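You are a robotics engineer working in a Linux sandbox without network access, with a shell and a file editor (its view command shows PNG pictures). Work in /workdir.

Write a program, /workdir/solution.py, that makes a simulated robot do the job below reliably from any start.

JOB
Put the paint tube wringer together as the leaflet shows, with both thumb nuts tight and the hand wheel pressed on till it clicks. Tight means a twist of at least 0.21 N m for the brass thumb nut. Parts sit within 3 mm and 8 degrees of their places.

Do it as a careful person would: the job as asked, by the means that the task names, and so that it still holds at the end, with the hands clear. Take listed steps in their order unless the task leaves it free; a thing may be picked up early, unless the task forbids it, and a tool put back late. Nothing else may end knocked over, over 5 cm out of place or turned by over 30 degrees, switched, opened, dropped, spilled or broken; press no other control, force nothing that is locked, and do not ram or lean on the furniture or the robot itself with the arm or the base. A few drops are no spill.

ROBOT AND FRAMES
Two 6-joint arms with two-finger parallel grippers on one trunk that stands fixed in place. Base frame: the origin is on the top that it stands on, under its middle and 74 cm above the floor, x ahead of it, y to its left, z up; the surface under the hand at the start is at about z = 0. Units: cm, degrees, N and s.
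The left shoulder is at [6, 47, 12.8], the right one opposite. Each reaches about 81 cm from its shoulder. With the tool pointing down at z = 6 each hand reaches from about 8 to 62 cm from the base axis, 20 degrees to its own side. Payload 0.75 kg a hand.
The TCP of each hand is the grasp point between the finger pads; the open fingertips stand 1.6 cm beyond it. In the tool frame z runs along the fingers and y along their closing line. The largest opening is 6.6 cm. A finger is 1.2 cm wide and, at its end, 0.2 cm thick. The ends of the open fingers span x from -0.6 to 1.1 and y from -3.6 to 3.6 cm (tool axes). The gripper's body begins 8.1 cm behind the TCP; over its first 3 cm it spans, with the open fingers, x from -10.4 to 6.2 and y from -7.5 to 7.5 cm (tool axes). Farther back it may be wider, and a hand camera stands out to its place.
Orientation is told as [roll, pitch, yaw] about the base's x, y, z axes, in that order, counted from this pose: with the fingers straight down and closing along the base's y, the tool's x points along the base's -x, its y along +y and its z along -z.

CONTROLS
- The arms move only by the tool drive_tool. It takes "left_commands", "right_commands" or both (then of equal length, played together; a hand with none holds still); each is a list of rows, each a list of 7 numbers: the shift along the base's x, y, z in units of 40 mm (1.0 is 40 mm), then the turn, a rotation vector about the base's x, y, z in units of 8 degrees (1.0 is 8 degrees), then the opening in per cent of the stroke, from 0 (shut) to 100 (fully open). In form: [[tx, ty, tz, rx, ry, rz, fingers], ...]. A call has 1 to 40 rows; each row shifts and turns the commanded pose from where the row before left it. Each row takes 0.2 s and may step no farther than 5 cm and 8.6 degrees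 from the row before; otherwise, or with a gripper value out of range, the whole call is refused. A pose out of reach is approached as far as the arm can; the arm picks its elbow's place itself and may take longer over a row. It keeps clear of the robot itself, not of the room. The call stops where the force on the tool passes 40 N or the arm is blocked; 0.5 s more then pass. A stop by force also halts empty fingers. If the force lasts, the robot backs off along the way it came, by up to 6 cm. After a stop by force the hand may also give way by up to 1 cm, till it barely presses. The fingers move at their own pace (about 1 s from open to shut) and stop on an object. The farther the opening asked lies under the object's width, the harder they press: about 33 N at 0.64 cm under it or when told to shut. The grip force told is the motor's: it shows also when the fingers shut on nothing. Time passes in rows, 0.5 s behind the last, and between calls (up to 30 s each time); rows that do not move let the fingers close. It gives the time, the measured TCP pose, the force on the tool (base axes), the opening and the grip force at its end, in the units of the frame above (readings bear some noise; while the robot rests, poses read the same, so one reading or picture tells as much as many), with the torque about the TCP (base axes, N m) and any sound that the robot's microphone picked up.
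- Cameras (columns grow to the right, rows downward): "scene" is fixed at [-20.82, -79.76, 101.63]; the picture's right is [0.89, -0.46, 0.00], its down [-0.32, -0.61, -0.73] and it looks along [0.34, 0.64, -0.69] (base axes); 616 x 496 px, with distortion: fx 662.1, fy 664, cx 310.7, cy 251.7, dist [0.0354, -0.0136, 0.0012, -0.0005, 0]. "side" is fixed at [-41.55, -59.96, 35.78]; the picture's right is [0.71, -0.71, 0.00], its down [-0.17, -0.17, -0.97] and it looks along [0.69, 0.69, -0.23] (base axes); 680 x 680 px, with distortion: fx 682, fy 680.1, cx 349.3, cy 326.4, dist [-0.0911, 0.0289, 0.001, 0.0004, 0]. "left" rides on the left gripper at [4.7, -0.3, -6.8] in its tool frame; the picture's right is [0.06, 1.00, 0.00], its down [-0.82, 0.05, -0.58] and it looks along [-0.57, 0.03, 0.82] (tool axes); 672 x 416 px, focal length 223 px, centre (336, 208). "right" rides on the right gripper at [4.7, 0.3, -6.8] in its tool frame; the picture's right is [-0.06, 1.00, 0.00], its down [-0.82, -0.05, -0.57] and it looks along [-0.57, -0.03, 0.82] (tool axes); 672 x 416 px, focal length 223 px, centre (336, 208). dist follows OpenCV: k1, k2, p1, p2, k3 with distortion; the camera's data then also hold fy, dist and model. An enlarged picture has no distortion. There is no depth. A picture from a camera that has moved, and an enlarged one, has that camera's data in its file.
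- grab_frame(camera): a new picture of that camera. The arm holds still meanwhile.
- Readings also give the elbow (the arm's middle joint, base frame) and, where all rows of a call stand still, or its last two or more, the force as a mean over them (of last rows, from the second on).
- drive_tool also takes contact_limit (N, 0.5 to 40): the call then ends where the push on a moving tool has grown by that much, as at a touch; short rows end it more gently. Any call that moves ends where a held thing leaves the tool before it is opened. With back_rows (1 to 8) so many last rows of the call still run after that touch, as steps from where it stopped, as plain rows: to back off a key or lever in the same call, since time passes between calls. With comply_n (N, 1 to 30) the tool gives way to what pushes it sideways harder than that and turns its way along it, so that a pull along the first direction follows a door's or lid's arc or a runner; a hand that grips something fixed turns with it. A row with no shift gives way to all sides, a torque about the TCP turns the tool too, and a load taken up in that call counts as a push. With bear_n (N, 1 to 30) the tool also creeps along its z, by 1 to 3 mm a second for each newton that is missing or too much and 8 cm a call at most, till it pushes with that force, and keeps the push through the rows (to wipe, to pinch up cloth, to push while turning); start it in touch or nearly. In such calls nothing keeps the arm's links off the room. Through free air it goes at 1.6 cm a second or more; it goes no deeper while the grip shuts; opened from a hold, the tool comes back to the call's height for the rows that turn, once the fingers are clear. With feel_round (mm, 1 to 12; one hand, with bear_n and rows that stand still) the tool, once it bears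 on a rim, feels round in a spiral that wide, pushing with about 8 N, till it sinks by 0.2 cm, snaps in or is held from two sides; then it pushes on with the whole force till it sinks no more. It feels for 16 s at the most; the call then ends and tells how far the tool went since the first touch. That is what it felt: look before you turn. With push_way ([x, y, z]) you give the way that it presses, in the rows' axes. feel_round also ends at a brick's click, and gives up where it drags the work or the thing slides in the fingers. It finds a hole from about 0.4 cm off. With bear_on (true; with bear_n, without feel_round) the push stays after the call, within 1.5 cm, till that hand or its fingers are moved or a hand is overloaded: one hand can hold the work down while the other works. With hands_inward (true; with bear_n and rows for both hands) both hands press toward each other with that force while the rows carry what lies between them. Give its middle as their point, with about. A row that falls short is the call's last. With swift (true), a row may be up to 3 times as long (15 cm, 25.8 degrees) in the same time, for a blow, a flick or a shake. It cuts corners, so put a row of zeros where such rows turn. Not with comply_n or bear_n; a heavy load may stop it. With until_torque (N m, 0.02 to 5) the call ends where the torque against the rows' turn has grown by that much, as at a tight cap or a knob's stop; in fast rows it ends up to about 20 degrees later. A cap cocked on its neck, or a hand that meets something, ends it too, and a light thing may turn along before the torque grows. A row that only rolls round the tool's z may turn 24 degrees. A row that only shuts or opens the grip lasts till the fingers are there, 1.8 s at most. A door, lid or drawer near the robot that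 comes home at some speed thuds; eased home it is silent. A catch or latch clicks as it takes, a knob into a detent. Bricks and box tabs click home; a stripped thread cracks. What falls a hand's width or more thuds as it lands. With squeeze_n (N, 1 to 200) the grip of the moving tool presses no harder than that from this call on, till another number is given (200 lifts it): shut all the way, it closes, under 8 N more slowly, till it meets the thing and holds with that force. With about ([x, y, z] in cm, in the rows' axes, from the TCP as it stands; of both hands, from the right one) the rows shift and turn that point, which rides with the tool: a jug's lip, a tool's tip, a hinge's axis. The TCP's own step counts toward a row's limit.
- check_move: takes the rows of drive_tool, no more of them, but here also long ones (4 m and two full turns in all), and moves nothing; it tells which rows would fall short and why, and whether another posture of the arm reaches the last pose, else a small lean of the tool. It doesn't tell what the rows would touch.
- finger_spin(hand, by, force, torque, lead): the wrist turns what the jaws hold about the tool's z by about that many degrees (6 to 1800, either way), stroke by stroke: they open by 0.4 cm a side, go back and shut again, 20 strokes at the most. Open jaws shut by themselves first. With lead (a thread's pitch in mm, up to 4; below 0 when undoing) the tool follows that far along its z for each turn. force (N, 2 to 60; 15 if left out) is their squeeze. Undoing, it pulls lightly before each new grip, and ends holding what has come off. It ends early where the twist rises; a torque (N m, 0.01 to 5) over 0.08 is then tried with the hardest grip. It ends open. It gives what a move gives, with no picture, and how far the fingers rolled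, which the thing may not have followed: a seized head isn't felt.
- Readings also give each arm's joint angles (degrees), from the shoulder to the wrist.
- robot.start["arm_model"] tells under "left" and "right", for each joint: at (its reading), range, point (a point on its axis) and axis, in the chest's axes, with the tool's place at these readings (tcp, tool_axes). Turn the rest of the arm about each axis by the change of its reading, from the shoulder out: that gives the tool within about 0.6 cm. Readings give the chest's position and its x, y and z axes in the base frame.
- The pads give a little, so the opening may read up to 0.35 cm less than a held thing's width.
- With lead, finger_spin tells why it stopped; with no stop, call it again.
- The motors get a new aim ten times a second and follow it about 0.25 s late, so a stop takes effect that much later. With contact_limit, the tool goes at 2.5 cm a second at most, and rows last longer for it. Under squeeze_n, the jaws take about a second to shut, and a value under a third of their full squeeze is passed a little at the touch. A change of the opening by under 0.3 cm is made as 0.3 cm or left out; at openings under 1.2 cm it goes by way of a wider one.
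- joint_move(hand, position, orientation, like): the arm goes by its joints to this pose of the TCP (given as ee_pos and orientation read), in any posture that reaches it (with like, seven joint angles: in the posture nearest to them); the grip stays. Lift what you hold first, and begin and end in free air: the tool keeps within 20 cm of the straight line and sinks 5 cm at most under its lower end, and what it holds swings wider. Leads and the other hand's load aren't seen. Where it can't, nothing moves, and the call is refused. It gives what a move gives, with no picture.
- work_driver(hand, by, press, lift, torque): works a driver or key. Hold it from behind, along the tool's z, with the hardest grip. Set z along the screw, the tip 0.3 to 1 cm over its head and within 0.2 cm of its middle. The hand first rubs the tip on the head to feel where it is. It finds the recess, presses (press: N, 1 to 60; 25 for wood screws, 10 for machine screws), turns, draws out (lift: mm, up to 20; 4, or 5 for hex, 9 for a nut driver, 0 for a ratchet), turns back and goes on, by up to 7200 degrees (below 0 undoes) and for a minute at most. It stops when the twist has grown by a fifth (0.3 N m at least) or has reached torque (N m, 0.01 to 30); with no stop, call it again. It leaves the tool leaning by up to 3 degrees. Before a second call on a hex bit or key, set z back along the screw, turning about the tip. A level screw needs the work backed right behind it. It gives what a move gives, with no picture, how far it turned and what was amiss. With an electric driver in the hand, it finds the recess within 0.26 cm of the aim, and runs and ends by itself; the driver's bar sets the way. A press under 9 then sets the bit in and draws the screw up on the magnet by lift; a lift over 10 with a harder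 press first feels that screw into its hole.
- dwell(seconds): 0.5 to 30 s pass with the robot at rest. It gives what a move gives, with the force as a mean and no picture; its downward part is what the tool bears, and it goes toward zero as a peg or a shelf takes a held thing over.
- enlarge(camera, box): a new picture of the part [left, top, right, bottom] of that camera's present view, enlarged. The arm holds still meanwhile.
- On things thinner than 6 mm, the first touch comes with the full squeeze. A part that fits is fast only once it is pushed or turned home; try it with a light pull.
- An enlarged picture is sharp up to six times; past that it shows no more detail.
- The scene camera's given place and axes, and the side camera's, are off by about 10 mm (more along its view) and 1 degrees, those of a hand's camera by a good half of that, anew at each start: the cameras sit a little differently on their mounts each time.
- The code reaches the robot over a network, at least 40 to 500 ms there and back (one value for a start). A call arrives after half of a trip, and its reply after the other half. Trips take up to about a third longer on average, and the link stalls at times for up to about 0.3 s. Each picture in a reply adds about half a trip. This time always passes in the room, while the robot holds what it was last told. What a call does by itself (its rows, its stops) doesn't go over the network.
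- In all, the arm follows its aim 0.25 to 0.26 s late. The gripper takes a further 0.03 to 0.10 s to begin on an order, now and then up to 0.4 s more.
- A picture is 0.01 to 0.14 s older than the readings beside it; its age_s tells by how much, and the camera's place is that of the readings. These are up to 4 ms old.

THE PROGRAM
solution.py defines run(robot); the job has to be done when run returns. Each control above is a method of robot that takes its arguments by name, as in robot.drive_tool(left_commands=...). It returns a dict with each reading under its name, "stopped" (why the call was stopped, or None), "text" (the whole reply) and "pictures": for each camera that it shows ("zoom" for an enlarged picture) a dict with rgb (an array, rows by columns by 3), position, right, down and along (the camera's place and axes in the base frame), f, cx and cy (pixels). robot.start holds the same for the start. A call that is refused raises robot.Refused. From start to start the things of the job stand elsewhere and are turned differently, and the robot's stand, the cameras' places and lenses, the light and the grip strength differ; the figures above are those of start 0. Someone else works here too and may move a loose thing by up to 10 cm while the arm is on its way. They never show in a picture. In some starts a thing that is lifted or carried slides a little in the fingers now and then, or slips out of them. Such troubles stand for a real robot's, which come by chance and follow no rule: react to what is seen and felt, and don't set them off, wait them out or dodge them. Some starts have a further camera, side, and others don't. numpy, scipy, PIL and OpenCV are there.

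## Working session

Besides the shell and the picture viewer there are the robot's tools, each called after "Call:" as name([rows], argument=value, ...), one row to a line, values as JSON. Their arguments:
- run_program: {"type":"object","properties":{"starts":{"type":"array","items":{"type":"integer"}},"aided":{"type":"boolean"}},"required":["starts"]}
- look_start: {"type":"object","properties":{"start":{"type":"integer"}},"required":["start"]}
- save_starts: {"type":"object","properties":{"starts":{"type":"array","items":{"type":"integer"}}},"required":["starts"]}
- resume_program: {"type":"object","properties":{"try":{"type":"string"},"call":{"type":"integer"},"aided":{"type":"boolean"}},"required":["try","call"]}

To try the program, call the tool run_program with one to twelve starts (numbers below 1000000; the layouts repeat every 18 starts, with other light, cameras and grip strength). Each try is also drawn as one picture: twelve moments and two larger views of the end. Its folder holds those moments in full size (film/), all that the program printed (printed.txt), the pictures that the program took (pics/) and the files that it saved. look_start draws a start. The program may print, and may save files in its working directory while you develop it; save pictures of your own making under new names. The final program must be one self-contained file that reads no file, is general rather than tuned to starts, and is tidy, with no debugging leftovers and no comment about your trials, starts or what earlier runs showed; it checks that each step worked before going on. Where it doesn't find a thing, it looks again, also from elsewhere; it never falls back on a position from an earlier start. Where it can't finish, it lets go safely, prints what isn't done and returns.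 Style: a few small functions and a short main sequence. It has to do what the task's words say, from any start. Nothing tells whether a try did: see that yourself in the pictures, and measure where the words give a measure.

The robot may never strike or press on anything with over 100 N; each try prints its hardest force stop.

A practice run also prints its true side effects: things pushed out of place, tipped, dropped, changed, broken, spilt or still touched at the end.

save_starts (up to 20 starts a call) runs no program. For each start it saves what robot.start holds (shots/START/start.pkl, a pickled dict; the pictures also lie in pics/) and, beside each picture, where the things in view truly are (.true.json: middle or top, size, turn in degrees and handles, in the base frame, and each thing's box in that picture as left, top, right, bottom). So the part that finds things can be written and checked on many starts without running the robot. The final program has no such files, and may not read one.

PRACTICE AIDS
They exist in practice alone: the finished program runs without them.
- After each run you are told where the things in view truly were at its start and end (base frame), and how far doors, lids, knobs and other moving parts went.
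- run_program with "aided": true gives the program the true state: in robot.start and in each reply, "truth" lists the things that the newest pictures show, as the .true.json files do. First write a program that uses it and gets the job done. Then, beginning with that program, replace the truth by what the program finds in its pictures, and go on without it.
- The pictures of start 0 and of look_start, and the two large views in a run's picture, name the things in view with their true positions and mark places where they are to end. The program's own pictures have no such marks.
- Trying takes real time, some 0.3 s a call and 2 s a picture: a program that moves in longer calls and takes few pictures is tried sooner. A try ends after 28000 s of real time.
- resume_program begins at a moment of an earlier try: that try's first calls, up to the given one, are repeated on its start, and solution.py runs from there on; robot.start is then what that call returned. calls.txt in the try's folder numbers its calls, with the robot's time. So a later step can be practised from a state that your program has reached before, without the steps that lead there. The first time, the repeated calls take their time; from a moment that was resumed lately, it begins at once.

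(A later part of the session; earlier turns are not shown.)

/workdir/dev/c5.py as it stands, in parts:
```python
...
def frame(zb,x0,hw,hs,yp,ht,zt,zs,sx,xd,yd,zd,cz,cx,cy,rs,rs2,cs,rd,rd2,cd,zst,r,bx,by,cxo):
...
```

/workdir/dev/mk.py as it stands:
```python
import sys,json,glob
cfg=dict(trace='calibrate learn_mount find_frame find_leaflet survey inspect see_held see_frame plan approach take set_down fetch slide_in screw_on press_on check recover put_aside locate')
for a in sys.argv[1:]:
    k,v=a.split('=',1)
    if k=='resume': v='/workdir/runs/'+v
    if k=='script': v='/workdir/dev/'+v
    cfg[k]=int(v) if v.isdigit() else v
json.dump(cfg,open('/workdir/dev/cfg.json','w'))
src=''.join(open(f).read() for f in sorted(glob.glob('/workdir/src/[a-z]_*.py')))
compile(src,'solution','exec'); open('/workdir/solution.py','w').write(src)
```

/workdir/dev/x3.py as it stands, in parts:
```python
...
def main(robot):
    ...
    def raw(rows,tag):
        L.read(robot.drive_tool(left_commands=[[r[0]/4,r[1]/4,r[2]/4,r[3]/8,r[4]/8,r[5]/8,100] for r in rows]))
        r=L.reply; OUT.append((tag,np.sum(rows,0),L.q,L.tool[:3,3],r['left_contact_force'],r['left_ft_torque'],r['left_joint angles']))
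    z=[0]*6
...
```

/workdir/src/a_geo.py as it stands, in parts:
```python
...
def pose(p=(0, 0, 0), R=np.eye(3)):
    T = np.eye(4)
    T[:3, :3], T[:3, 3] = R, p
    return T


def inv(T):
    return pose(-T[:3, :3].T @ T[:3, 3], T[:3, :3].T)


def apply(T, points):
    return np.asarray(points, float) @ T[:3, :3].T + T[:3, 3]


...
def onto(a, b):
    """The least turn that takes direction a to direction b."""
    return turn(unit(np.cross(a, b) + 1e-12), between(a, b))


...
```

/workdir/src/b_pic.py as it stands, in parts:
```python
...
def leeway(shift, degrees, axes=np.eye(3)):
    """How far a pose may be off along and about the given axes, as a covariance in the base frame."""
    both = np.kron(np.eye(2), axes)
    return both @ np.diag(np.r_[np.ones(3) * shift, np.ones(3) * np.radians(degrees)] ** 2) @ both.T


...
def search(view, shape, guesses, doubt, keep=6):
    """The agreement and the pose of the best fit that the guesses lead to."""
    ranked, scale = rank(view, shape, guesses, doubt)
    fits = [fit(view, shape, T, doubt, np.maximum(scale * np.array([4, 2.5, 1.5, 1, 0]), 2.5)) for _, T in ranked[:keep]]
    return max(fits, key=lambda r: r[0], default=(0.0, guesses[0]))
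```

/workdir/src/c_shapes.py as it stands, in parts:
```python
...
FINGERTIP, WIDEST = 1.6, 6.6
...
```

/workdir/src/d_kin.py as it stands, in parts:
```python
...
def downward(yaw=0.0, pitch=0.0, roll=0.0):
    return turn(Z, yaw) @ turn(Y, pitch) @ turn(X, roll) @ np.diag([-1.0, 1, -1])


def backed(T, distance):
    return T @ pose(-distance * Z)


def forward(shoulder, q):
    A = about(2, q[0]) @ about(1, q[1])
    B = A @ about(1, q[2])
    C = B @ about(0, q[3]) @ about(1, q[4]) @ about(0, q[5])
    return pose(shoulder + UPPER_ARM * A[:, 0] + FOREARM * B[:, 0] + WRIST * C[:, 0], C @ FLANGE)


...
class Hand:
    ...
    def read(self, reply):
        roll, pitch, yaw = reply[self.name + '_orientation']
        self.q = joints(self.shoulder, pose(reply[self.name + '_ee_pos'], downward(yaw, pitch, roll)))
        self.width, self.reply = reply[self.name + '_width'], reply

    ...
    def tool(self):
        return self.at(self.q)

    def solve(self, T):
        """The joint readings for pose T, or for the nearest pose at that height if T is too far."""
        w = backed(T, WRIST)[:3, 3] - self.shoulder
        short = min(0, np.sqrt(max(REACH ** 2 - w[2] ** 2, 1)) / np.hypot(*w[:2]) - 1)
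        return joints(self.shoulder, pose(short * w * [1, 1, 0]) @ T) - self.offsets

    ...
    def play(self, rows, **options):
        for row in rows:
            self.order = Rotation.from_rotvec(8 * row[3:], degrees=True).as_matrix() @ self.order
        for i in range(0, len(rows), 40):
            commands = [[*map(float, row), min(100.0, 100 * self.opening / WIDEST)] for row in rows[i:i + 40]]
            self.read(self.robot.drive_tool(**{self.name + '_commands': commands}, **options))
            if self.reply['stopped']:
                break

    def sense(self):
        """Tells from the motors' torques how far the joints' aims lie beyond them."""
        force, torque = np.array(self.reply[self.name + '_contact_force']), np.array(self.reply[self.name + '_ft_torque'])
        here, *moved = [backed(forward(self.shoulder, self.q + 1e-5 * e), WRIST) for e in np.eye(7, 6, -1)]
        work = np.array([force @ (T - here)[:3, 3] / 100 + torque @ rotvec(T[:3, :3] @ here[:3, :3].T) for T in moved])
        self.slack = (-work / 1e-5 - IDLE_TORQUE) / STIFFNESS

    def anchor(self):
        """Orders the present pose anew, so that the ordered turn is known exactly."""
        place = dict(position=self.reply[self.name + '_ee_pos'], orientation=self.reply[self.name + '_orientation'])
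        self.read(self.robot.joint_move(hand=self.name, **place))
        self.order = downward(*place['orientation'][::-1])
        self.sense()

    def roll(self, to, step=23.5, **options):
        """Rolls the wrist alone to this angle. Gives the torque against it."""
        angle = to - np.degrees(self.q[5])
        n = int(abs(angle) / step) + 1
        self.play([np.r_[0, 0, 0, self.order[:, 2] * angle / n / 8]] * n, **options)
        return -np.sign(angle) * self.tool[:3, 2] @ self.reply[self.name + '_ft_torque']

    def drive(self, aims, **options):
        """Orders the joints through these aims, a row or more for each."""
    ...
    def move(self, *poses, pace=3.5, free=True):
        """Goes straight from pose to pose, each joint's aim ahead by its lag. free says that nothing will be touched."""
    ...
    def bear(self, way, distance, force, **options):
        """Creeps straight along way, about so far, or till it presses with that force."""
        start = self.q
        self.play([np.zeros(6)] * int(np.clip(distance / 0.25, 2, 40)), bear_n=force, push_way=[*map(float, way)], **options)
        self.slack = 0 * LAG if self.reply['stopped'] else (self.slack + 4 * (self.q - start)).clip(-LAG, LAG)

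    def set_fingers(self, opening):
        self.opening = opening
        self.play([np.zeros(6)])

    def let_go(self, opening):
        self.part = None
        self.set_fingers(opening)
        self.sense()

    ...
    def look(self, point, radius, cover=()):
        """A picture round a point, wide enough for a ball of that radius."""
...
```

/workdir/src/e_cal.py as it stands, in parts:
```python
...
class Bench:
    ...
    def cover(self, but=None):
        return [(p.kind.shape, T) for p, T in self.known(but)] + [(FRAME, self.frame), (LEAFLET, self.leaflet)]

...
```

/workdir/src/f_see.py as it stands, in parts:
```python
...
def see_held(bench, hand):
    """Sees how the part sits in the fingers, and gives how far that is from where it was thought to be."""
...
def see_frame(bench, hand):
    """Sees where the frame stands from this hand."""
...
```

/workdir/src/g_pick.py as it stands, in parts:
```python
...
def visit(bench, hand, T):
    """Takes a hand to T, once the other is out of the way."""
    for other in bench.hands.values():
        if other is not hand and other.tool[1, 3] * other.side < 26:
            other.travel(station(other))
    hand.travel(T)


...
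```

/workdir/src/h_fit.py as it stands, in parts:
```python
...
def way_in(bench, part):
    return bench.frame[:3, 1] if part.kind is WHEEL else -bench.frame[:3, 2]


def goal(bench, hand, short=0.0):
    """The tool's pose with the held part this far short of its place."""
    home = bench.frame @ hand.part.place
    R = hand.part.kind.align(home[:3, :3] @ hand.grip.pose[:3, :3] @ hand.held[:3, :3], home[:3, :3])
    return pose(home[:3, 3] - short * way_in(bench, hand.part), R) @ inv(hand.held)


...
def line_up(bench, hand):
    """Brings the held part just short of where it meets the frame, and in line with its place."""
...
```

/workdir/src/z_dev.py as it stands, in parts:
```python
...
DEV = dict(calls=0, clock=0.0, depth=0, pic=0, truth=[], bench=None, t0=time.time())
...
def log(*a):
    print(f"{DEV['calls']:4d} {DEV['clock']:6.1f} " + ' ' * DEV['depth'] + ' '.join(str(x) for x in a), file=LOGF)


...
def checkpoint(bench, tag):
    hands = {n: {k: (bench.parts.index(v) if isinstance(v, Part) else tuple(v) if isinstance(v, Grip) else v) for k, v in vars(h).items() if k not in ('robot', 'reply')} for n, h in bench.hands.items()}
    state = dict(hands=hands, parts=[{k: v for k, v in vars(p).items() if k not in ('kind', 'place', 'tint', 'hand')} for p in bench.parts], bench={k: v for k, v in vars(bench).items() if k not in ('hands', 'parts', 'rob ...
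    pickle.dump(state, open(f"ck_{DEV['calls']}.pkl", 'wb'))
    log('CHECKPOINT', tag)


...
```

Call:
resume_program(try="022_start2", call=262, aided=true)

```text
start 2: the program ran to its end; ended at 657 s after 31 calls; force stops 0; side effects: wringer nut is still touched; picture: runs/028_start2/film.png
truly, at the start (base frame, cm): brass roller middle [20.0, 23.2, 2.4], turned -56.0 degrees; steel roller middle [26.5, 24.0, 2.4], turned -58.0 degrees; white spacer block middle [28.2, -10.9, 1.3], turned 5.0 degrees; red pressure block middle [22.3, -33.0, 0.7], turned -173.0 degrees; white spacer block middle [24.3, 15.7, 1.3], turned 107.0 degrees; red pressure block middle [7.2, -23.2, 0.7], turned -146.0 degrees; bridge plate middle [34.5, 24.0, 1.8], turned -90.0 degrees; tube bed middle [37.8, 11.4, 3.0], turned -95.0 degrees; brass thumb nut middle [6.7, -7.9, 0.7], turned -59.0 degrees; brass thumb nut middle [25.7, -28.0, 0.8], turned -71.0 degrees; hand wheel middle [36.2, -20.3, 2.1], turned -85.0 degrees; wringer frame middle [24.0, 4.0, 6.5], turned -90.0 degrees; wringer board middle [28.0, 4.0, 1.3], turned -90.0 degrees; wringer leaflet middle [54.3, 2.4, 13.3], turned -84.0 degrees; saucer leaflet middle [57.9, 51.5, 13.3], turned -90.0 degrees
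truly, at the end (base frame, cm): brass roller middle [26.2, 3.2, 5.8], turned 2.0 degrees; steel roller middle [26.1, 3.9, 8.4], turned 2.0 degrees; white spacer block middle [26.0, 8.5, 7.1], turned 92.0 degrees; red pressure block middle [25.9, 8.4, 9.7], turned -88.0 degrees; white spacer block middle [26.3, -0.6, 7.1], turned -88.0 degrees; red pressure block middle [26.3, -0.6, 9.7], turned 92.0 degrees; bridge plate middle [26.1, 4.0, 10.9], turned -88.0 degrees; tube bed middle [37.8, 11.4, 3.0], turned -95.0 degrees; brass thumb nut middle [27.8, -0.5, 12.6], turned 140.0 degrees; brass thumb nut middle [25.7, -28.0, 0.8], turned -71.0 degrees; hand wheel middle [36.2, -20.3, 2.1], turned -85.0 degrees; wringer frame middle [24.1, 3.9, 6.5], turned -88.0 degrees; wringer board middle [28.0, 4.0, 1.3], turned -90.0 degrees; wringer leaflet middle [54.3, 2.4, 13.3], turned -84.0 degrees
```

```bash
cd /workdir && cut -c1-330 runs/028_start2/log.txt | grep -v '\. drive.*\]  $\|> see\|^left\|^right\|^chest'
```

```text
 264  603.7 . joint_ l 0 {'hand': 'left', 'position': [27.49, -0.39, 18.52], 'orientation': [-5.8, 1.1, -88.3]} [27.52 -0.31 17.74] w 2.62 F [-9.5 18.9 -8.1] tq [-0.19, -0.07, 0.02]  
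 266  605.2  see NUT 0.62 [27.42 -0.28 15.21] rot [0.3 0.2 0.2] true [27.4, -0.5, 15.3] yaw -134.0 tilt 0 #1
 266  605.2 < see_held 0.03 cpu 0.2
 267  605.2  see BRIDGED 0.77 [23.96  4.27 -0.13] rot [-0.4 -0.3  0.9]  #2
 269  607.4  see NUT 0.63 [27.31 -0.09 13.62] rot [-0.6 -0.3  0.8] true [27.3, -0.3, 13.6] yaw -134.0 tilt 1 #3
 269  607.4 < see_held 0.00 cpu 0.2
 270  607.4  see BRIDGED 0.80 [23.93  4.22 -0.05] rot [-0.8 -0.3  1. ]  #4
 271  609.5 nudge [ 0.08  0.05 -0.  ] -> [-0.02 -0.   -0.  ] 1 calls
 271  609.5 LINED off [0.01 0.19 2.92] tilt [-0.02  0.92] q5 22.8 [([27.4, -0.3, 13.5], -134.0, 1), ([23.9, 4.1, 6.5], -90.0, 0)]
 279  619.6 nudge [ 0.18 -0.    0.  ] -> [ 0.    0.04 -0.  ] 8 calls
 280  637.5 . drive_ l 8 {'bear_n': 6, 'push_way': [0.005141185263807279, -0.013459007035982073, -0.9998962062852741], 'feel_round': 3} [27.29 -0.13 13.81] w 2.62 F [ 3.6 -6.5  5.7] tq [0.12, -0.04, 0.01] stopped in row 8 (left hand): it sank and bears again, or is held from two sides; the commanded pose is now the measured one 
 280  637.5 bear 6 {'feel_round': 3} [ 0.19 -0.02  1.37] [-0.3 -0.5  0. ] -> [ 0.13 -0.36  0.29] [-2.3 -0.8 -0. ] F [-2.52, 2.41, 10.1] it sank and bears again, or is held from two sides; the comm 
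 280  637.5 BORNE off [ 0.12 -0.12  1.74] tilt [ 0.55 -1.54] q5 23.9 [([27.5, -0.4, 12.6], -135.0, 0), ([23.9, 4.0, 6.5], -89.0, 0)]
 280  637.5 50.0, -200.0]
the left tool went since the first touch: [0.03, -0.23, -0.3]
stopped in row 8 (left hand): it sank and bears again, or is held from two sides; the commanded pose is now the measured one
 282  640.7 FWD 0.04 off [ 0.13 -0.13  1.72] tilt [-0.54  0.28] q5 158.9 [([27.5, -0.4, 12.6], 90.0, 0), ([23.9, 4.0, 6.5], -89.0, 0)]
 284  642.7 open off [ 0.22 -0.28  1.71] tilt [-0.07  0.09] q5 159.5 [([27.5, -0.4, 12.6], 90.0, 0), ([23.9, 4.0, 6.5], -89.0, 0)]
 285  646.1 BACK off [-0.06 -0.27  2.81] tilt [ 1.18 -0.63] q5 -159.6 [([27.5, -0.4, 12.6], 90.0, 0), ([23.9, 4.0, 6.5], -89.0, 0)]
 286  647.4 corr off [ 0.21 -0.54  1.82] tilt [ 0.42 -0.78] q5 -160.0 [([27.5, -0.4, 12.6], 90.0, 0), ([23.9, 4.0, 6.5], -89.0, 0)]
 288  651.7 . drive_ l 14 {'until_torque': 0.15} [25.76 -1.48 13.31] w 0.0 F [ 2.3 -4.4  2. ] tq [0.18, 0.02, -0.02] stopped in row 4 (left hand): the held thing left the tool; the commanded pose is now the measured one stopped in row 4 (left hand): the held thing left the tool; the commanded pose is now the measured one
 288  651.7 FWD -0.02 off [-1.45 -1.44  1.21] tilt [-0.3  -1.65] q5 -86.6 [([27.8, -0.5, 12.6], 140.0, 0), ([24.1, 3.9, 6.5], -88.0, 0)]
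 288  651.7 CHECKPOINT tight
 290  654.1 more 0.03 off [-1.51 -1.39  1.19] tilt [-0.33 -1.59] q5 -83.8 [([27.8, -0.5, 12.6], 140.0, 0), ([24.1, 3.9, 6.5], -88.0, 0)]
 291  655.7 more 0.02 off [-1.51 -1.39  1.2 ] tilt [-0.38 -1.52] q5 -80.9 [([27.8, -0.5, 12.6], 140.0, 0), ([24.1, 3.9, 6.5], -88.0, 0)]
 292  657.1 more 0.06 off [-1.53 -1.4   1.22] tilt [-0.3  -1.55] q5 -78.1 [([27.8, -0.5, 12.6], 140.0, 0), ([24.1, 3.9, 6.5], -88.0, 0)]
 293  657.1 END off [-1.53 -1.4   1.22] tilt [-0.3  -1.55] q5 -78.1 [([27.8, -0.5, 12.6], 140.0, 0), ([24.1, 3.9, 6.5], -88.0, 0)]
 293  657.1 END real 143
```

```bash
cd /workdir && python3 - <<'E'
def sub(f,a,b):
    s=open(f).read(); assert s.count(a)==1,(f,a,s.count(a)); open(f,'w').write(s.replace(a,b))
f='src/d_kin.py'
s=open(f).read(); i=s.index('    def anchor'); j=s.index('    def roll'); open(f,'w').write(s[:i]+s[j:])
sub(f,"""            if self.reply['stopped']:
                break
""","""            if self.reply['stopped']:
                if 'the measured one' in self.reply['stopped']:
                    self.order = forward(self.shoulder, self.q)[:3, :3]
                break
""")
E
cat > dev/e1.py <<'E'
hand=bench.hands['left']; kind=hand.part.kind; part=hand.part; hand.order=np.eye(3)
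visit(bench, hand, goal(bench, hand, kind.entry + 4))
def rep(tag):
    P=inv(bench.frame@part.place)@hand.tool
    log(tag,'off',P[:3,3],'tilt',np.degrees(P[:2,2]),'q5',round(np.degrees(hand.q[5]),1),'w',hand.width,[ (t['centre'],t.get('yaw'),t.get('tilt')) for t in DEV['truth'] if 'nut' in t['name'] and t['centre'][2]>5 or 'frame' in t['name']])
line_up(bench, hand); rep('LINED')
way=way_in(bench,part)
hand.bear(way,2,5,feel_round=3); rep('BORNE')
see_held(bench,hand); see_frame(bench,hand)
axis=(hand.tool@hand.held)[:3,3]; seat=(bench.frame@part.place)[:3,3]; log('axis',axis-seat)
tip=axis+way*((seat-axis)@way-FINGERTIP)
def target(): return pose(tip,onto(hand.tool[:3,2],way)@hand.tool[:3,:3])
hand.play([np.zeros(6)],squeeze_n=20)
for i in range(12):
    t=hand.roll(160,until_torque=0.15); rep(f'FWD {t:.2f}')
    if hand.reply['stopped']: break
    hand.let_go(4); hand.drive([hand.solve(target())]); rep('open')
    hand.roll(-160); rep('BACK')
    view=hand.look(seat,2.5); a,T=search(view,kind.shape,[pose(axis)],leeway(0.4,1)); log('nut',T[:3,3]-seat)
    if abs((hand.tool[:3,3]-tip)@way)>0.3: hand.sense(); hand.move(target()); rep('corr')
    hand.set_fingers(0)
checkpoint(bench,'tight')
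hand.play([np.zeros(6)],squeeze_n=200)
for i in range(3):
    t=hand.roll(np.degrees(hand.q[5])+3,step=1); rep(f'more {t:.2f}')
    if t>0.4: break
hand.look(apply(hand.tool,Z),3); rep('END')
E
python3 dev/mk.py resume=022_start2/ck_262.pkl script=e1.py
```

```text
(no output)
```

Call:
resume_program(try="022_start2", call=262, aided=true)

```text
start 2: the program ran to its end; ended at 783 s after 96 calls; force stops 0; side effects: none; picture: runs/029_start2/film.png
truly, at the start (base frame, cm): brass roller middle [20.0, 23.2, 2.4], turned -56.0 degrees; steel roller middle [26.5, 24.0, 2.4], turned -58.0 degrees; white spacer block middle [28.2, -10.9, 1.3], turned 5.0 degrees; red pressure block middle [22.3, -33.0, 0.7], turned -173.0 degrees; white spacer block middle [24.3, 15.7, 1.3], turned 107.0 degrees; red pressure block middle [7.2, -23.2, 0.7], turned -146.0 degrees; bridge plate middle [34.5, 24.0, 1.8], turned -90.0 degrees; tube bed middle [37.8, 11.4, 3.0], turned -95.0 degrees; brass thumb nut middle [6.7, -7.9, 0.7], turned -59.0 degrees; brass thumb nut middle [25.7, -28.0, 0.8], turned -71.0 degrees; hand wheel middle [36.2, -20.3, 2.1], turned -85.0 degrees; wringer frame middle [24.0, 4.0, 6.5], turned -90.0 degrees; wringer board middle [28.0, 4.0, 1.3], turned -90.0 degrees; wringer leaflet middle [54.3, 2.4, 13.3], turned -84.0 degrees; saucer leaflet middle [57.9, 51.5, 13.3], turned -90.0 degrees
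truly, at the end (base frame, cm): brass roller middle [27.6, 0.1, 5.8], turned -1.0 degrees; steel roller middle [27.5, 0.8, 8.4], turned -1.0 degrees; white spacer block middle [27.7, 5.4, 7.1], turned 89.0 degrees; red pressure block middle [27.6, 5.3, 9.7], turned -91.0 degrees; white spacer block middle [27.4, -3.7, 7.1], turned -91.0 degrees; red pressure block middle [27.4, -3.7, 9.7], turned 89.0 degrees; bridge plate middle [27.6, 0.9, 10.9], turned -91.0 degrees; tube bed middle [37.8, 11.4, 3.0], turned -95.0 degrees; brass thumb nut middle [28.9, -3.6, 12.2], turned -105.0 degrees; brass thumb nut middle [25.7, -28.0, 0.8], turned -71.0 degrees; hand wheel middle [36.2, -20.3, 2.1], turned -85.0 degrees; wringer frame middle [25.6, 0.9, 6.5], turned -91.0 degrees; wringer board middle [28.0, 4.0, 1.3], turned -90.0 degrees; wringer leaflet middle [54.3, 2.4, 13.3], turned -84.0 degrees
```

```bash
cd /workdir && cut -c1-250 runs/029_start2/log.txt | grep -v '\. drive.*\]  $\|> see\|^left\|^right\|^chest\|see NUT'
```

```text
 265  604.3 < see_held 0.03 cpu 0.1
 266  604.3  see BRIDGED 0.79 [23.92  4.28 -0.05] rot [-0.4 -0.2  0.9]  #2
 268  606.3 < see_held 0.01 cpu 0.2
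 269  606.3  see BRIDGED 0.80 [23.94  4.22 -0.05] rot [-0.7 -0.3  1. ]  #4
 271  609.6 nudge [ 0.03  0.06 -0.  ] -> [-0.05 -0.01 -0.  ] 2 calls
 271  609.6 LINED off [0.04 0.21 2.98] tilt [-0.11  0.69] q5 22.9 w 2.62 [([27.4, -0.2, 13.6], -134.0, 1), ([23.9, 4.1, 6.5], -90.0, 0)]
 272  628.0 . drive_ l 8 {'bear_n': 5, 'push_way': [0.00485766754006146, -0.012934872280356115, -0.999904541516418], 'feel_round': 3} [27.32 -0.17 13.81] w 2.62 F [ 2.2 -4.5  2.7] tq [0.05, -0.04, -0.02] stopped in row 8 (left hand): it sank and bear
 272  628.0 bear 5 {'feel_round': 3} [0.04 0.03 1.5 ] [-0.2 -0.2  0. ] -> [ 0.15 -0.4   0.28] [-2.  -0.6 -0. ] F [-1.92, 1.76, 9.28] it sank and bears again, or is held from two sides; the comm 
 272  628.0 BORNE off [ 0.13 -0.16  1.74] tilt [ 0.26 -1.07] q5 24.0 w 2.62 [([27.5, -0.4, 12.6], -134.0, 0), ([23.9, 4.0, 6.5], -90.0, 0)]
 273  628.0 < see_held 0.43 cpu 0.3
 274  628.0  see BRIDGED 0.78 [24.    4.2  -0.05] rot [-1.  -0.3  1. ]  #6
 274  628.0 axis [ 0.07 -0.17  0.57]
 276  632.1 FWD 0.08 off [ 0.09 -0.19  1.69] tilt [-1.64  0.75] q5 159.5 w 2.62 [([27.5, -0.4, 12.6], 90.0, 0), ([23.9, 4.0, 6.5], -90.0, 0)]
 278  634.0 open off [ 0.3  -0.2   0.63] tilt [-0.16  0.81] q5 159.7 w 4.03 [([27.5, -0.4, 12.6], 90.0, 0), ([23.9, 4.0, 6.5], -90.0, 0)]
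 279  637.5 BACK off [ 0.03 -0.08  2.49] tilt [1.55 0.19] q5 -160.3 w 4.03 [([26.6, -2.7, 12.5], -50.0, 0), ([24.0, 2.4, 6.5], -101.0, 0)]
 280  637.5 nut [-0.28  0.03  0.88]
 281  639.3 corr off [ 0.22 -0.35  1.74] tilt [-0.22 -0.58] q5 -159.6 w 4.06 [([26.6, -2.7, 12.5], -50.0, 0), ([24.0, 2.4, 6.5], -101.0, 0)]
 282  642.4 . drive_ l 1  [27.67 -0.1  13.57] w 0.0 F [ 1.9 -3.7  2.7] tq [-0.1, -0.11, 0.01] stopped in row 1 (left hand): the held thing left the tool; the commanded pose is now the measured one stopped in row 1 (left hand): the held thing left the
 283  645.8 FWD -0.04 off [ 0.51 -0.28  0.88] tilt [0.43 1.2 ] q5 158.8 w 0.0 [([26.6, -2.7, 12.5], -147.0, 0), ([24.0, 2.3, 6.5], -101.0, 0)]
 285  648.0 open off [1.96 0.69 0.96] tilt [-0.08  1.14] q5 158.8 w 3.87 [([26.6, -2.8, 12.5], -163.0, 0), ([24.0, 2.3, 6.5], -101.0, 0)]
 286  651.5 BACK off [ 0.67 -0.21  2.22] tilt [-1.96 -1.73] q5 -158.3 w 4.06 [([26.6, -2.8, 12.5], 148.0, 0), ([24.0, 2.3, 6.5], -101.0, 0)]
 287  651.5 nut [-0.31 -0.03  0.66]
 288  653.0 corr off [ 0.58 -0.23  2.31] tilt [ 0.49 -0.63] q5 -159.6 w 4.0 [([26.6, -2.8, 12.5], 148.0, 0), ([24.0, 2.3, 6.5], -101.0, 0)]
 290  658.8 FWD -0.05 off [ 0.39 -0.7   2.49] tilt [ 1.81 -0.52] q5 158.9 w 0.0 [([26.6, -2.8, 12.5], 101.0, 0), ([24.0, 2.3, 6.5], -101.0, 0)]
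 292  661.1 open off [1.4  0.25 2.42] tilt [ 0.75 -0.76] q5 158.8 w 3.94 [([26.6, -2.8, 12.5], 98.0, 0), ([24.0, 2.3, 6.5], -101.0, 0)]
 293  664.6 BACK off [-1.01 -0.53  1.95] tilt [-2.55 -1.21] q5 -158.4 w 4.0 [([28.8, -3.2, 12.4], 1.0, 0), ([25.2, 1.2, 6.5], -89.0, 0)]
 294  664.6 nut [ 0.58 -0.49  0.3 ]
 295  666.1 corr off [1.25 0.31 1.56] tilt [0.92 0.42] q5 -159.0 w 4.0 [([28.8, -3.2, 12.4], 1.0, 0), ([25.2, 1.2, 6.5], -89.0, 0)]
 297  671.7 FWD -0.03 off [1.53 0.03 0.88] tilt [1.76 1.71] q5 158.8 w 0.0 [([28.8, -3.2, 12.4], 1.0, 0), ([25.2, 1.2, 6.5], -89.0, 0)]
 299  674.1 open off [ 1.03 -0.08  1.67] tilt [-0.66 -0.39] q5 158.3 w 4.0 [([28.9, -3.6, 12.5], 52.0, 0), ([25.5, 1.0, 6.5], -92.0, 0)]
 300  677.6 BACK off [ 0.62 -0.59  2.57] tilt [-1.14 -2.64] q5 -159.4 w 4.0 [([28.9, -3.6, 12.4], 3.0, 0), ([25.5, 1.0, 6.5], -92.0, 0)]
 301  677.6 nut [-0.19  0.11  0.59]
 302  679.1 corr off [-0.1  -0.08  1.35] tilt [-0.16  0.64] q5 -161.5 w 4.0 [([28.9, -3.6, 12.4], 3.0, 0), ([25.5, 1.0, 6.5], -92.0, 0)]
 304  684.6 FWD 0.05 off [ 0.08 -0.18  0.85] tilt [0.87 2.17] q5 158.8 w 0.0 [([28.9, -3.6, 12.4], 3.0, 0), ([25.5, 1.0, 6.5], -92.0, 0)]
 306  687.0 open off [ 0.4  -0.37  1.73] tilt [-0.15 -0.06] q5 159.1 w 4.0 [([28.9, -3.6, 12.4], 3.0, 0), ([25.5, 1.0, 6.5], -92.0, 0)]
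 307  690.6 BACK off [ 1.01 -0.54  2.38] tilt [-0.8 -2.1] q5 -159.0 w 4.0 [([28.9, -3.6, 12.4], 3.0, 0), ([25.5, 1.0, 6.5], -91.0, 0)]
 308  690.6 nut [-0.33 -0.39  0.6 ]
 309  692.2 corr off [-0.17  0.05  1.46] tilt [-0.3   1.07] q5 -160.6 w 4.0 [([28.9, -3.6, 12.4], 3.0, 0), ([25.5, 1.0, 6.5], -91.0, 0)]
 311  697.7 FWD -0.01 off [-0.4  -0.12  1.45] tilt [0.58 1.74] q5 158.6 w 0.0 [([28.9, -3.6, 12.4], 3.0, 0), ([25.5, 1.0, 6.5], -91.0, 0)]
 313  699.9 open off [-0.02 -0.24  1.46] tilt [-0.17  0.54] q5 160.0 w 4.0 [([28.9, -3.6, 12.4], 3.0, 0), ([25.5, 1.0, 6.5], -91.0, 0)]
 314  703.4 BACK off [-0.12 -0.36  1.65] tilt [-1.05 -0.58] q5 -158.8 w 4.0 [([28.9, -3.6, 12.4], -105.0, 0), ([25.5, 1.0, 6.5], -91.0, 0)]
 315  703.4 nut [ 0.44 -0.65  0.56]
 317  709.2 FWD 0.00 off [ 0.09 -0.19  0.89] tilt [-0.35  0.99] q5 158.8 w 0.0 [([28.9, -3.6, 12.4], -105.0, 0), ([25.5, 1.0, 6.5], -91.0, 0)]
 319  711.5 open off [ 0.11 -0.35  0.9 ] tilt [-0.3   0.53] q5 159.6 w 4.0 [([28.9, -3.6, 12.4], -105.0, 0), ([25.5, 1.0, 6.5], -91.0, 0)]
 320  715.0 BACK off [-0.36 -0.58  1.5 ] tilt [-1.04 -0.7 ] q5 -159.1 w 4.0 [([28.9, -3.6, 12.4], 100.0, 0), ([25.5, 0.9, 6.5], -91.0, 0)]
 321  715.0 nut [ 0.28 -0.32  0.4 ]
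 323  720.9 FWD -0.02 off [ 0.1  -0.4   0.86] tilt [0.13 0.64] q5 158.9 w 0.0 [([28.9, -3.6, 12.4], 100.0, 0), ([25.5, 0.9, 6.5], -91.0, 0)]
 325  723.3 open off [-0.05 -0.23  0.93] tilt [-0.23  0.87] q5 159.5 w 4.0 [([28.9, -3.6, 12.4], 100.0, 0), ([25.5, 0.9, 6.5], -91.0, 0)]
 326  726.8 BACK off [-0.17 -0.48  1.92] tilt [-0.86 -0.56] q5 -158.7 w 4.0 [([28.9, -3.6, 12.3], -5.0, 0), ([25.5, 0.9, 6.5], -91.0, 0)]
 327  726.8 nut [0.56 0.12 0.48]
 328  728.4 corr off [ 0.24 -0.23  1.68] tilt [0.24 0.05] q5 -159.7 w 4.0 [([28.9, -3.6, 12.3], -5.0, 0), ([25.5, 0.9, 6.5], -91.0, 0)]
 330  733.9 FWD 0.02 off [ 0.29 -0.08  0.86] tilt [0.93 1.82] q5 158.7 w 0.0 [([28.9, -3.6, 12.3], -5.0, 0), ([25.5, 0.9, 6.5], -91.0, 0)]
 332  736.2 open off [ 0.04 -0.11  1.46] tilt [-0.22  1.02] q5 159.5 w 4.0 [([28.9, -3.6, 12.3], -5.0, 0), ([25.5, 0.9, 6.5], -91.0, 0)]
 333  739.7 BACK off [ 0.06 -0.51  1.66] tilt [-1.05 -0.58] q5 -158.7 w 4.0 [([28.9, -3.6, 12.3], -115.0, 0), ([25.5, 0.9, 6.5], -91.0, 0)]
 334  739.7 nut [-0.23 -0.5   0.66]
 336  745.6 FWD 0.00 off [ 0.32 -0.48  1.03] tilt [-0.35  1.14] q5 159.0 w 0.0 [([28.9, -3.6, 12.3], -115.0, 0), ([25.5, 0.9, 6.5], -91.0, 0)]
 338  747.9 open off [ 0.2  -0.36  0.94] tilt [-0.37  0.73] q5 159.4 w 4.0 [([28.9, -3.6, 12.3], -115.0, 0), ([25.5, 0.9, 6.5], -91.0, 0)]
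 339  751.6 BACK off [ 0.07 -0.26  1.53] tilt [-0.8 -1.1] q5 -159.1 w 4.0 [([28.9, -3.6, 12.3], 97.0, 0), ([25.5, 0.9, 6.5], -91.0, 0)]
 340  751.6 nut [-0.33 -0.21  0.9 ]
 342  757.4 FWD -0.02 off [ 0.2  -0.31  0.87] tilt [-0.36  0.43] q5 158.9 w 0.0 [([28.9, -3.6, 12.3], 97.0, 0), ([25.5, 0.9, 6.5], -91.0, 0)]
 344  759.7 open off [ 0.19 -0.18  1.16] tilt [-0.29  0.51] q5 159.1 w 4.0 [([28.9, -3.6, 12.3], 97.0, 0), ([25.5, 0.9, 6.5], -91.0, 0)]
 345  763.1 BACK off [ 0.11 -0.35  1.77] tilt [-0.73 -0.87] q5 -158.9 w 4.0 [([28.9, -3.6, 12.2], 4.0, 0), ([25.6, 0.9, 6.5], -91.0, 0)]
 346  763.1 nut [-0.39 -0.12  0.86]
 348  769.2 FWD -0.01 off [ 0.32 -0.29  0.89] tilt [-0.35  0.84] q5 158.7 w 0.0 [([28.9, -3.6, 12.2], 4.0, 0), ([25.6, 0.9, 6.5], -91.0, 0)]
 350  771.5 open off [ 0.04 -0.29  0.89] tilt [-0.37  0.59] q5 159.3 w 4.0 [([28.9, -3.6, 12.2], 4.0, 0), ([25.6, 0.9, 6.5], -91.0, 0)]
 351  775.0 BACK off [-0.3  -0.48  1.58] tilt [-1.24 -0.89] q5 -158.8 w 4.0 [([28.9, -3.6, 12.2], -105.0, 0), ([25.6, 0.9, 6.5], -91.0, 0)]
 352  775.0 nut [0.47 0.2  0.81]
 353  777.4 CHECKPOINT tight
 355  779.7 more 0.00 off [-0.29 -0.34  1.45] tilt [-1.24 -0.57] q5 -156.9 w 0.0 [([28.9, -3.6, 12.2], -105.0, 0), ([25.6, 0.9, 6.5], -91.0, 0)]
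 356  781.1 more 0.04 off [-0.29 -0.32  1.55] tilt [-1.28 -0.58] q5 -153.8 w 0.0 [([28.9, -3.6, 12.2], -105.0, 0), ([25.6, 0.9, 6.5], -91.0, 0)]
 357  782.6 more -0.02 off [-0.23 -0.4   1.58] tilt [-1.23 -0.81] q5 -150.9 w 0.0 [([28.9, -3.6, 12.2], -105.0, 0), ([25.6, 0.9, 6.5], -91.0, 0)]
 358  782.6 END off [-0.23 -0.4   1.58] tilt [-1.23 -0.81] q5 -150.9 w 0.0 [([28.9, -3.6, 12.2], -105.0, 0), ([25.6, 0.9, 6.5], -91.0, 0)]
 358  782.6 END real 367
```

```bash
cd /workdir && python3 - <<'E'
def sub(f,a,b):
    s=open(f).read(); assert s.count(a)==1,(f,a,s.count(a)); open(f,'w').write(s.replace(a,b))
f='src/d_kin.py'
sub(f,"""                if 'the measured one' in self.reply['stopped']:
                    self.order = forward(self.shoulder, self.q)[:3, :3]
""","")
sub(f,"""    def roll(self""",'''    def anchor(self):
        """Orders the present pose anew, so that the ordered turn is known exactly."""
        place = dict(position=self.reply[self.name + '_ee_pos'], orientation=self.reply[self.name + '_orientation'])
        self.read(self.robot.joint_move(hand=self.name, **place))
        self.order = downward(*place['orientation'][::-1])

    def roll(self''')
sub(f,"""    def set_fingers(self, opening):
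        self.opening = opening
        self.play([np.zeros(6)])
""","""    def set_fingers(self, opening, squeeze=200):
        self.opening = opening
        self.play([np.zeros(6)], squeeze_n=squeeze)
""")
E
cat > dev/e1.py <<'E'
hand=bench.hands['left']; kind=hand.part.kind; part=hand.part; hand.order=np.eye(3)
visit(bench, hand, goal(bench, hand, kind.entry + 4))
def rep(tag):
    P=inv(bench.frame@part.place)@hand.tool
    log(tag,'off',P[:3,3],'tilt',np.degrees(P[:2,2]),'q5',round(np.degrees(hand.q[5]),1),'w',hand.width,[ (t['centre'],t.get('yaw'),t.get('tilt')) for t in DEV['truth'] if 'nut' in t['name'] and t['centre'][2]>5 or 'frame' in t['name']])
line_up(bench, hand); rep('LINED')
way=way_in(bench,part)
hand.bear(way,2,5,feel_round=3); rep('BORNE')
home=bench.frame@part.place; seat=home[:3,3]; N=pose(-0.6*way)@home
def regrip():
    global N
    hand.let_go(4.4); hand.move(backed(hand.tool,3),pace=2); rep('up')
    hand.anchor(); hand.roll(-160); hand.sense(); rep('back')
    view=hand.look(seat,2.5,bench.cover(part)); a,N=search(view,kind.shape,[N],leeway((0.4,0.4,0.2),1)); log('nut',round(a,2),N[:3,3]-seat)
    T=pose(N[:3,3]+way*((seat-N[:3,3])@way-FINGERTIP-0.1),onto(hand.tool[:3,2],way)@hand.tool[:3,:3])@pose(-0.25*X)
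    for i in range(4):
        hand.move(T,pace=1.2); e=(inv(T)@hand.tool)[:3,3]; log('   err',e)
        if (abs(e)<(0.3,0.5,0.25)).all(): break
    hand.set_fingers(0,15); rep('shut')
for i in range(10):
    regrip()
    t=hand.roll(160,until_torque=0.15); rep(f'FWD {t:.2f}')
    if hand.reply['stopped'] or hand.width<2: break
checkpoint(bench,'tight')
hand.set_fingers(0)
for i in range(4):
    t=hand.roll(np.degrees(hand.q[5])+3,step=1); rep(f'more {t:.2f}')
    if t>0.4: break
hand.look(apply(hand.tool,Z),3); rep('END')
E
python3 dev/mk.py resume=022_start2/ck_262.pkl script=e1.py
```

```text
(no output)
```

Call:
resume_program(try="022_start2", call=262, aided=true)

```text
start 2: the program ran to its end; ended at 743 s after 78 calls; force stops 0; side effects: wringer nut is still touched; picture: runs/030_start2/film.png
truly, at the start (base frame, cm): brass roller middle [20.0, 23.2, 2.4], turned -56.0 degrees; steel roller middle [26.5, 24.0, 2.4], turned -58.0 degrees; white spacer block middle [28.2, -10.9, 1.3], turned 5.0 degrees; red pressure block middle [22.3, -33.0, 0.7], turned -173.0 degrees; white spacer block middle [24.3, 15.7, 1.3], turned 107.0 degrees; red pressure block middle [7.2, -23.2, 0.7], turned -146.0 degrees; bridge plate middle [34.5, 24.0, 1.8], turned -90.0 degrees; tube bed middle [37.8, 11.4, 3.0], turned -95.0 degrees; brass thumb nut middle [6.7, -7.9, 0.7], turned -59.0 degrees; brass thumb nut middle [25.7, -28.0, 0.8], turned -71.0 degrees; hand wheel middle [36.2, -20.3, 2.1], turned -85.0 degrees; wringer frame middle [24.0, 4.0, 6.5], turned -90.0 degrees; wringer board middle [28.0, 4.0, 1.3], turned -90.0 degrees; wringer leaflet middle [54.3, 2.4, 13.3], turned -84.0 degrees; saucer leaflet middle [57.9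, 51.5, 13.3], turned -90.0 degrees
truly, at the end (base frame, cm): brass roller middle [25.8, 3.4, 5.8], turned 0.0 degrees; steel roller middle [25.7, 4.2, 8.4], turned 0.0 degrees; white spacer block middle [25.8, 8.8, 7.1], turned 90.0 degrees; red pressure block middle [25.7, 8.7, 9.7], turned -90.0 degrees; white spacer block middle [25.8, -0.3, 7.1], turned -90.0 degrees; red pressure block middle [25.8, -0.3, 9.7], turned 90.0 degrees; bridge plate middle [25.7, 4.3, 10.9], turned -90.0 degrees; tube bed middle [37.8, 11.4, 3.0], turned -95.0 degrees; brass thumb nut middle [27.3, -0.3, 12.0], turned -176.0 degrees; brass thumb nut middle [25.7, -28.0, 0.8], turned -71.0 degrees; hand wheel middle [36.2, -20.3, 2.1], turned -85.0 degrees; wringer frame middle [23.8, 4.2, 6.5], turned -90.0 degrees; wringer board middle [27.9, 4.1, 1.3], turned -90.0 degrees; wringer leaflet middle [54.3, 2.4, 13.3], turned -84.0 degrees
```

```bash
cd /workdir && cut -c1-250 runs/030_start2/log.txt | grep -v '\. drive.*\]  $\|\. joint\|> see\|^left\|^right\|^chest\|see NUT' | sed 's/  */ /g' | awk '/ up | back | shut /{sub(/\[\(.*/,"")}1'
```

```text
 265 604.3 < see_held 0.03 cpu 0.2
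 266 604.3 see BRIDGED 0.80 [23.96 4.22 -0.07] rot [-0.7 -0.3 0.9] #2
 268 606.5 < see_held 0.01 cpu 0.2
 269 606.5 see BRIDGED 0.79 [23.97 4.24 -0.05] rot [-0.9 -0.4 1. ] #4
 272 611.1 nudge [0.08 0.02 0. ] -> [-0.02 -0.03 0. ] 3 calls
 272 611.1 LINED off [0.02 0.23 2.96] tilt [-0.11 0.74] q5 22.7 w 2.62 [([27.4, -0.2, 13.6], -133.0, 1), ([23.9, 4.1, 6.5], -90.0, 0)]
 273 629.3 . drive_ l 8 {'bear_n': 5, 'push_way': [0.006834041182501531, -0.015630711750975267, -0.9998544777772765], 'feel_round': 3} [27.34 0.06 13.94] w 2.62 F [-12.8 12.1 16.7] tq [0.52, 0.22, 0.03] the left tool went since the first touch: 
 273 629.3 bear 5 {'feel_round': 3} [0.01 0.06 1.48] [-0.2 -0.2 0. ] -> [ 0.14 -0.21 0.38] [-1.8 0.1 -0. ] F [-0.22, -2.0, 8.96] 
 273 629.3 BORNE off [0.15 0.02 1.84] tilt [-0.37 -0.88] q5 24.7 w 2.62 [([27.5, -0.4, 12.6], -135.0, 0), ([23.9, 4.1, 6.5], -89.0, 0)]
 275 631.9 up off [ 1.15 -0.47 4.67] tilt [ 1.22 -1.88] q5 24.8 w 4.42 
 277 635.1 back off [ 1.13 -0.42 4.12] tilt [ 0.84 -1.18] q5 -159.2 w 4.42 
 278 635.1 nut 0.64 [ 0.12 -0.16 0.58]
 279 637.1 err [0.18 0.36 0.09]
 280 639.2 shut off [0.07 0.05 1.6 ] tilt [ 0.33 -0.38] q5 -160.6 w 2.66 
 281 642.7 FWD 0.03 off [-0.05 -0.13 1.65] tilt [ 0.4 -0.8] q5 159.0 w 2.66 [([27.4, -0.4, 12.5], -90.0, 0), ([23.9, 4.0, 6.5], -90.0, 0)]
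 283 645.2 up off [-0.38 -0.28 5.09] tilt [ 0.22 -0.92] q5 159.5 w 4.35 
 285 649.7 back off [-0.33 -0.25 4.46] tilt [-0.03 -0.25] q5 -159.5 w 4.35 
 286 649.7 nut 0.66 [ 0.03 -0.21 0.49]
 287 651.9 err [-0.1 -0.29 0.26]
 288 653.1 err [ 0.1 0.23 -0.2 ]
 289 655.0 shut off [-0. -0.12 1.99] tilt [ 0.17 -0.13] q5 -159.3 w 2.72 
 290 658.6 FWD 0.06 off [-0.05 -0.12 2. ] tilt [ 0.04 -0.14] q5 159.5 w 2.69 [([27.4, -0.4, 12.4], -57.0, 0), ([23.9, 4.0, 6.5], -90.0, 0)]
 292 661.1 up off [-0.26 -0.22 5.16] tilt [-0. -0.4] q5 160.2 w 4.38 
 294 665.5 back off [-0.33 -0.06 4.31] tilt [-0.48 0.74] q5 -159.3 w 4.38 
 295 665.5 nut 0.66 [ 0.02 -0.22 0.41]
 296 667.5 err [-0.01 -0.12 -0.33]
 297 668.8 err [-0.1 0.01 0.08]
 298 670.6 shut off [0. 0.13 1.61] tilt [ 0.35 -0.11] q5 -158.7 w 2.72 
 299 674.9 FWD 0.02 off [ 0.02 -0.13 1.63] tilt [ 0.54 -0.8 ] q5 159.2 w 2.66 [([27.4, -0.4, 12.4], -31.0, 0), ([23.9, 4.1, 6.5], -90.0, 0)]
 301 677.5 up off [ 0.04 -0.24 5.1 ] tilt [ 0.7 -1.13] q5 160.0 w 4.35 
 303 682.0 back off [ 0.01 -0.12 4.36] tilt [ 0.27 -0.04] q5 -159.6 w 4.35 
 304 682.0 nut 0.65 [ 0.01 -0.17 0.33]
 305 684.1 err [-0.07 0.14 0.61]
 306 685.4 err [ 0.14 0.08 -0.57]
 307 686.6 err [-0.03 0.06 0.17]
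 308 688.6 shut off [-0.03 0.14 1.54] tilt [ 0.18 -0.24] q5 -159.5 w 2.72 
 309 692.1 FWD 0.02 off [ 0.09 -0.01 1.63] tilt [ 0.18 -0.71] q5 159.4 w 2.66 [([27.4, -0.3, 12.3], -1.0, 0), ([23.9, 4.2, 6.5], -89.0, 0)]
 311 694.6 up off [0.18 0.13 4.67] tilt [ 0.3 -0.41] q5 160.0 w 4.35 
 313 699.0 back off [0.15 0.17 4.07] tilt [0.04 0.37] q5 -159.1 w 4.35 
 314 699.0 nut 0.65 [ 0.08 -0.11 0.22]
 315 700.9 err [-0.02 -0.05 0.27]
 316 702.3 err [-0.18 0.18 -0.02]
 317 704.2 shut off [0.06 0.24 1.99] tilt [-0.03 -0.14] q5 -159.3 w 2.72 
 318 707.6 FWD 0.05 off [ 0.02 -0.02 2.11] tilt [ 0.12 -0.79] q5 159.3 w 2.66 [([27.4, -0.3, 12.2], 30.0, 0), ([23.9, 4.2, 6.5], -89.0, 0)]
 320 710.2 up off [-0.02 0.13 5.21] tilt [ 0.01 -0.54] q5 159.9 w 4.35 
 322 714.5 back off [-0.07 0.11 4.35] tilt [-0.36 0.25] q5 -159.2 w 4.35 
 323 714.5 nut 0.65 [ 0.07 -0.09 0.19]
 324 716.6 err [ 0.01 -0.02 -0.08]
 325 718.3 shut off [0.05 0.16 1.61] tilt [-0.04 0.24] q5 -159.8 w 2.72 
 326 721.8 FWD 0.04 off [ 0.1 -0.03 1.59] tilt [ 0.13 -0.37] q5 159.1 w 2.66 [([27.4, -0.3, 12.1], 60.0, 0), ([23.9, 4.2, 6.5], -89.0, 0)]
 328 724.3 up off [ 0.24 -0.04 5.03] tilt [ 0.43 -0.69] q5 160.1 w 4.35 
 330 728.6 back off [0.17 0.11 4.18] tilt [-0.07 0.46] q5 -159.2 w 4.35 
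 331 728.6 nut 0.65 [ 0.07 -0.05 0.05]
 332 730.7 err [0.17 0.17 0.02]
 333 732.6 shut off [0.03 0.13 1.61] tilt [ 0.21 -0.36] q5 -160.0 w 2.72 
 334 736.5 . drive_ l 14 {'until_torque': 0.15} [27.95 0.03 13.77] w 2.5 F [ 2.2 -2.3 -0.5] tq [-0.13, -0.09, 0.0] stopped in row 13 (left hand): the torque grew by the amount asked; the commanded pose is now the measured one stopped in row 13 (lef
 334 736.5 FWD -0.00 off [ 0.75 -0.03 1.69] tilt [ 1.17 -1.48] q5 115.6 w 2.5 [([27.4, -0.3, 12.0], -176.0, 0), ([23.9, 4.2, 6.5], -89.0, 0)]
 334 736.5 CHECKPOINT tight
 336 738.8 more -0.02 off [ 0.82 -0.03 1.69] tilt [ 1.27 -1.35] q5 117.4 w 2.4 [([27.4, -0.3, 12.0], -177.0, 0), ([23.8, 4.2, 6.5], -89.0, 0)]
 337 740.2 . drive_ l 4 [28.79 0.07 13.9 ] w 0.0 F [ 2.2 -4.8 2. ] tq [0.26, 0.02, -0.04] stopped in row 3 (left hand): the held thing left the tool; the commanded pose is now the measured one stopped in row 3 (left hand): the held thing left the
 337 740.2 more -0.05 off [ 1.59 -0.01 1.83] tilt [ 2.23 -1.79] q5 119.5 w 0.0 [([27.3, -0.3, 12.0], -176.0, 0), ([23.8, 4.2, 6.5], -90.0, 0)]
 338 741.6 more 0.01 off [ 1.59 -0.02 1.82] tilt [ 2.26 -1.81] q5 122.1 w 0.0 [([27.3, -0.3, 12.0], -176.0, 0), ([23.8, 4.2, 6.5], -90.0, 0)]
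 339 743.1 more -0.03 off [ 1.59 -0.16 1.79] tilt [ 2.19 -2.14] q5 125.3 w 0.0 [([27.3, -0.3, 12.0], -176.0, 0), ([23.8, 4.2, 6.5], -90.0, 0)]
 340 743.1 END off [ 1.59 -0.16 1.79] tilt [ 2.19 -2.14] q5 125.3 w 0.0 [([27.3, -0.3, 12.0], -176.0, 0), ([23.8, 4.2, 6.5], -90.0, 0)]
 340 743.1 END real 327
```

```bash
cd /workdir && cat > dev/e1.py <<'E'
hand=bench.hands['left']; part=bench.parts[7]; kind=part.kind
def rep(tag):
    P=inv(bench.frame@part.place)@hand.tool
    log(tag,'off',P[:3,3],'tilt',np.degrees(P[:2,2]),'q5',round(np.degrees(hand.q[5]),1),'w',hand.width,[ (t['centre'],t.get('yaw'),t.get('tilt')) for t in DEV['truth'] if 'nut' in t['name'] and t['centre'][2]>5 or 'frame' in t['name']])
way=way_in(bench,part)
home=bench.frame@part.place; seat=home[:3,3]; N=home
def regrip(to,sq):
    global N
    hand.let_go(4.4); hand.move(backed(hand.tool,3),pace=2); rep('up')
    hand.anchor(); hand.roll(to); hand.sense(); rep('back')
    view=hand.look(seat,2.5,bench.cover(part)); a,N=search(view,kind.shape,[N],leeway((0.4,0.4,0.2),1)); log('nut',round(a,2),N[:3,3]-seat)
    T=pose(N[:3,3]+way*((seat-N[:3,3])@way-FINGERTIP-0.0),onto(hand.tool[:3,2],way)@hand.tool[:3,:3])@pose(-0.25*X)
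    for i in range(4):
        hand.move(T,pace=1.2); e=(inv(T)@hand.tool)[:3,3]; log('   err',e)
        if (abs(e)<(0.2,0.5,0.25)).all(): break
    hand.set_fingers(0,sq); rep('shut')
for k in range(2):
  regrip(0+60*k,200)
  to=np.degrees(hand.q[5])
  for i in range(14):
    hand.play([np.r_[0,0,0,hand.order[:,2]*1.5/8]]); t=-hand.tool[:3,2]@hand.reply['left_ft_torque']; rep(f'more {1.5*i+1.5} {t:.2f} '+str(hand.reply.get('sound','')))
    if t>0.45+0.3*k or hand.width<2: break
hand.look(apply(hand.tool,Z),3); rep('END')
E
python3 dev/mk.py resume=030_start2/ck_334.pkl script=e1.py
```

```text
(no output)
```

Call:
resume_program(try="030_start2", call=334, aided=true)

```text
start 2: the program ran to its end; ended at 777 s after 41 calls; force stops 0; side effects: wringer nut is still touched; picture: runs/031_start2/film.png
truly, at the start (base frame, cm): brass roller middle [20.0, 23.2, 2.4], turned -56.0 degrees; steel roller middle [26.5, 24.0, 2.4], turned -58.0 degrees; white spacer block middle [28.2, -10.9, 1.3], turned 5.0 degrees; red pressure block middle [22.3, -33.0, 0.7], turned -173.0 degrees; white spacer block middle [24.3, 15.7, 1.3], turned 107.0 degrees; red pressure block middle [7.2, -23.2, 0.7], turned -146.0 degrees; bridge plate middle [34.5, 24.0, 1.8], turned -90.0 degrees; tube bed middle [37.8, 11.4, 3.0], turned -95.0 degrees; brass thumb nut middle [6.7, -7.9, 0.7], turned -59.0 degrees; brass thumb nut middle [25.7, -28.0, 0.8], turned -71.0 degrees; hand wheel middle [36.2, -20.3, 2.1], turned -85.0 degrees; wringer frame middle [24.0, 4.0, 6.5], turned -90.0 degrees; wringer board middle [28.0, 4.0, 1.3], turned -90.0 degrees; wringer leaflet middle [54.3, 2.4, 13.3], turned -84.0 degrees; saucer leaflet middle [57.9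, 51.5, 13.3], turned -90.0 degrees
truly, at the end (base frame, cm): brass roller middle [25.9, 3.4, 5.8], turned 1.0 degrees; steel roller middle [25.8, 4.2, 8.4], turned 0.0 degrees; white spacer block middle [25.8, 8.8, 7.1], turned 91.0 degrees; red pressure block middle [25.8, 8.7, 9.7], turned -89.0 degrees; white spacer block middle [25.9, -0.3, 7.1], turned -89.0 degrees; red pressure block middle [25.9, -0.3, 9.7], turned 91.0 degrees; bridge plate middle [25.8, 4.3, 10.9], turned -89.0 degrees; tube bed middle [37.8, 11.4, 3.0], turned -95.0 degrees; brass thumb nut middle [27.4, -0.3, 12.0], turned 176.0 degrees; brass thumb nut middle [25.7, -28.0, 0.8], turned -71.0 degrees; hand wheel middle [36.2, -20.3, 2.1], turned -85.0 degrees; wringer frame middle [23.8, 4.2, 6.5], turned -89.0 degrees; wringer board middle [27.9, 4.1, 1.3], turned -90.0 degrees; wringer leaflet middle [54.3, 2.4, 13.3], turned -84.0 degrees
```

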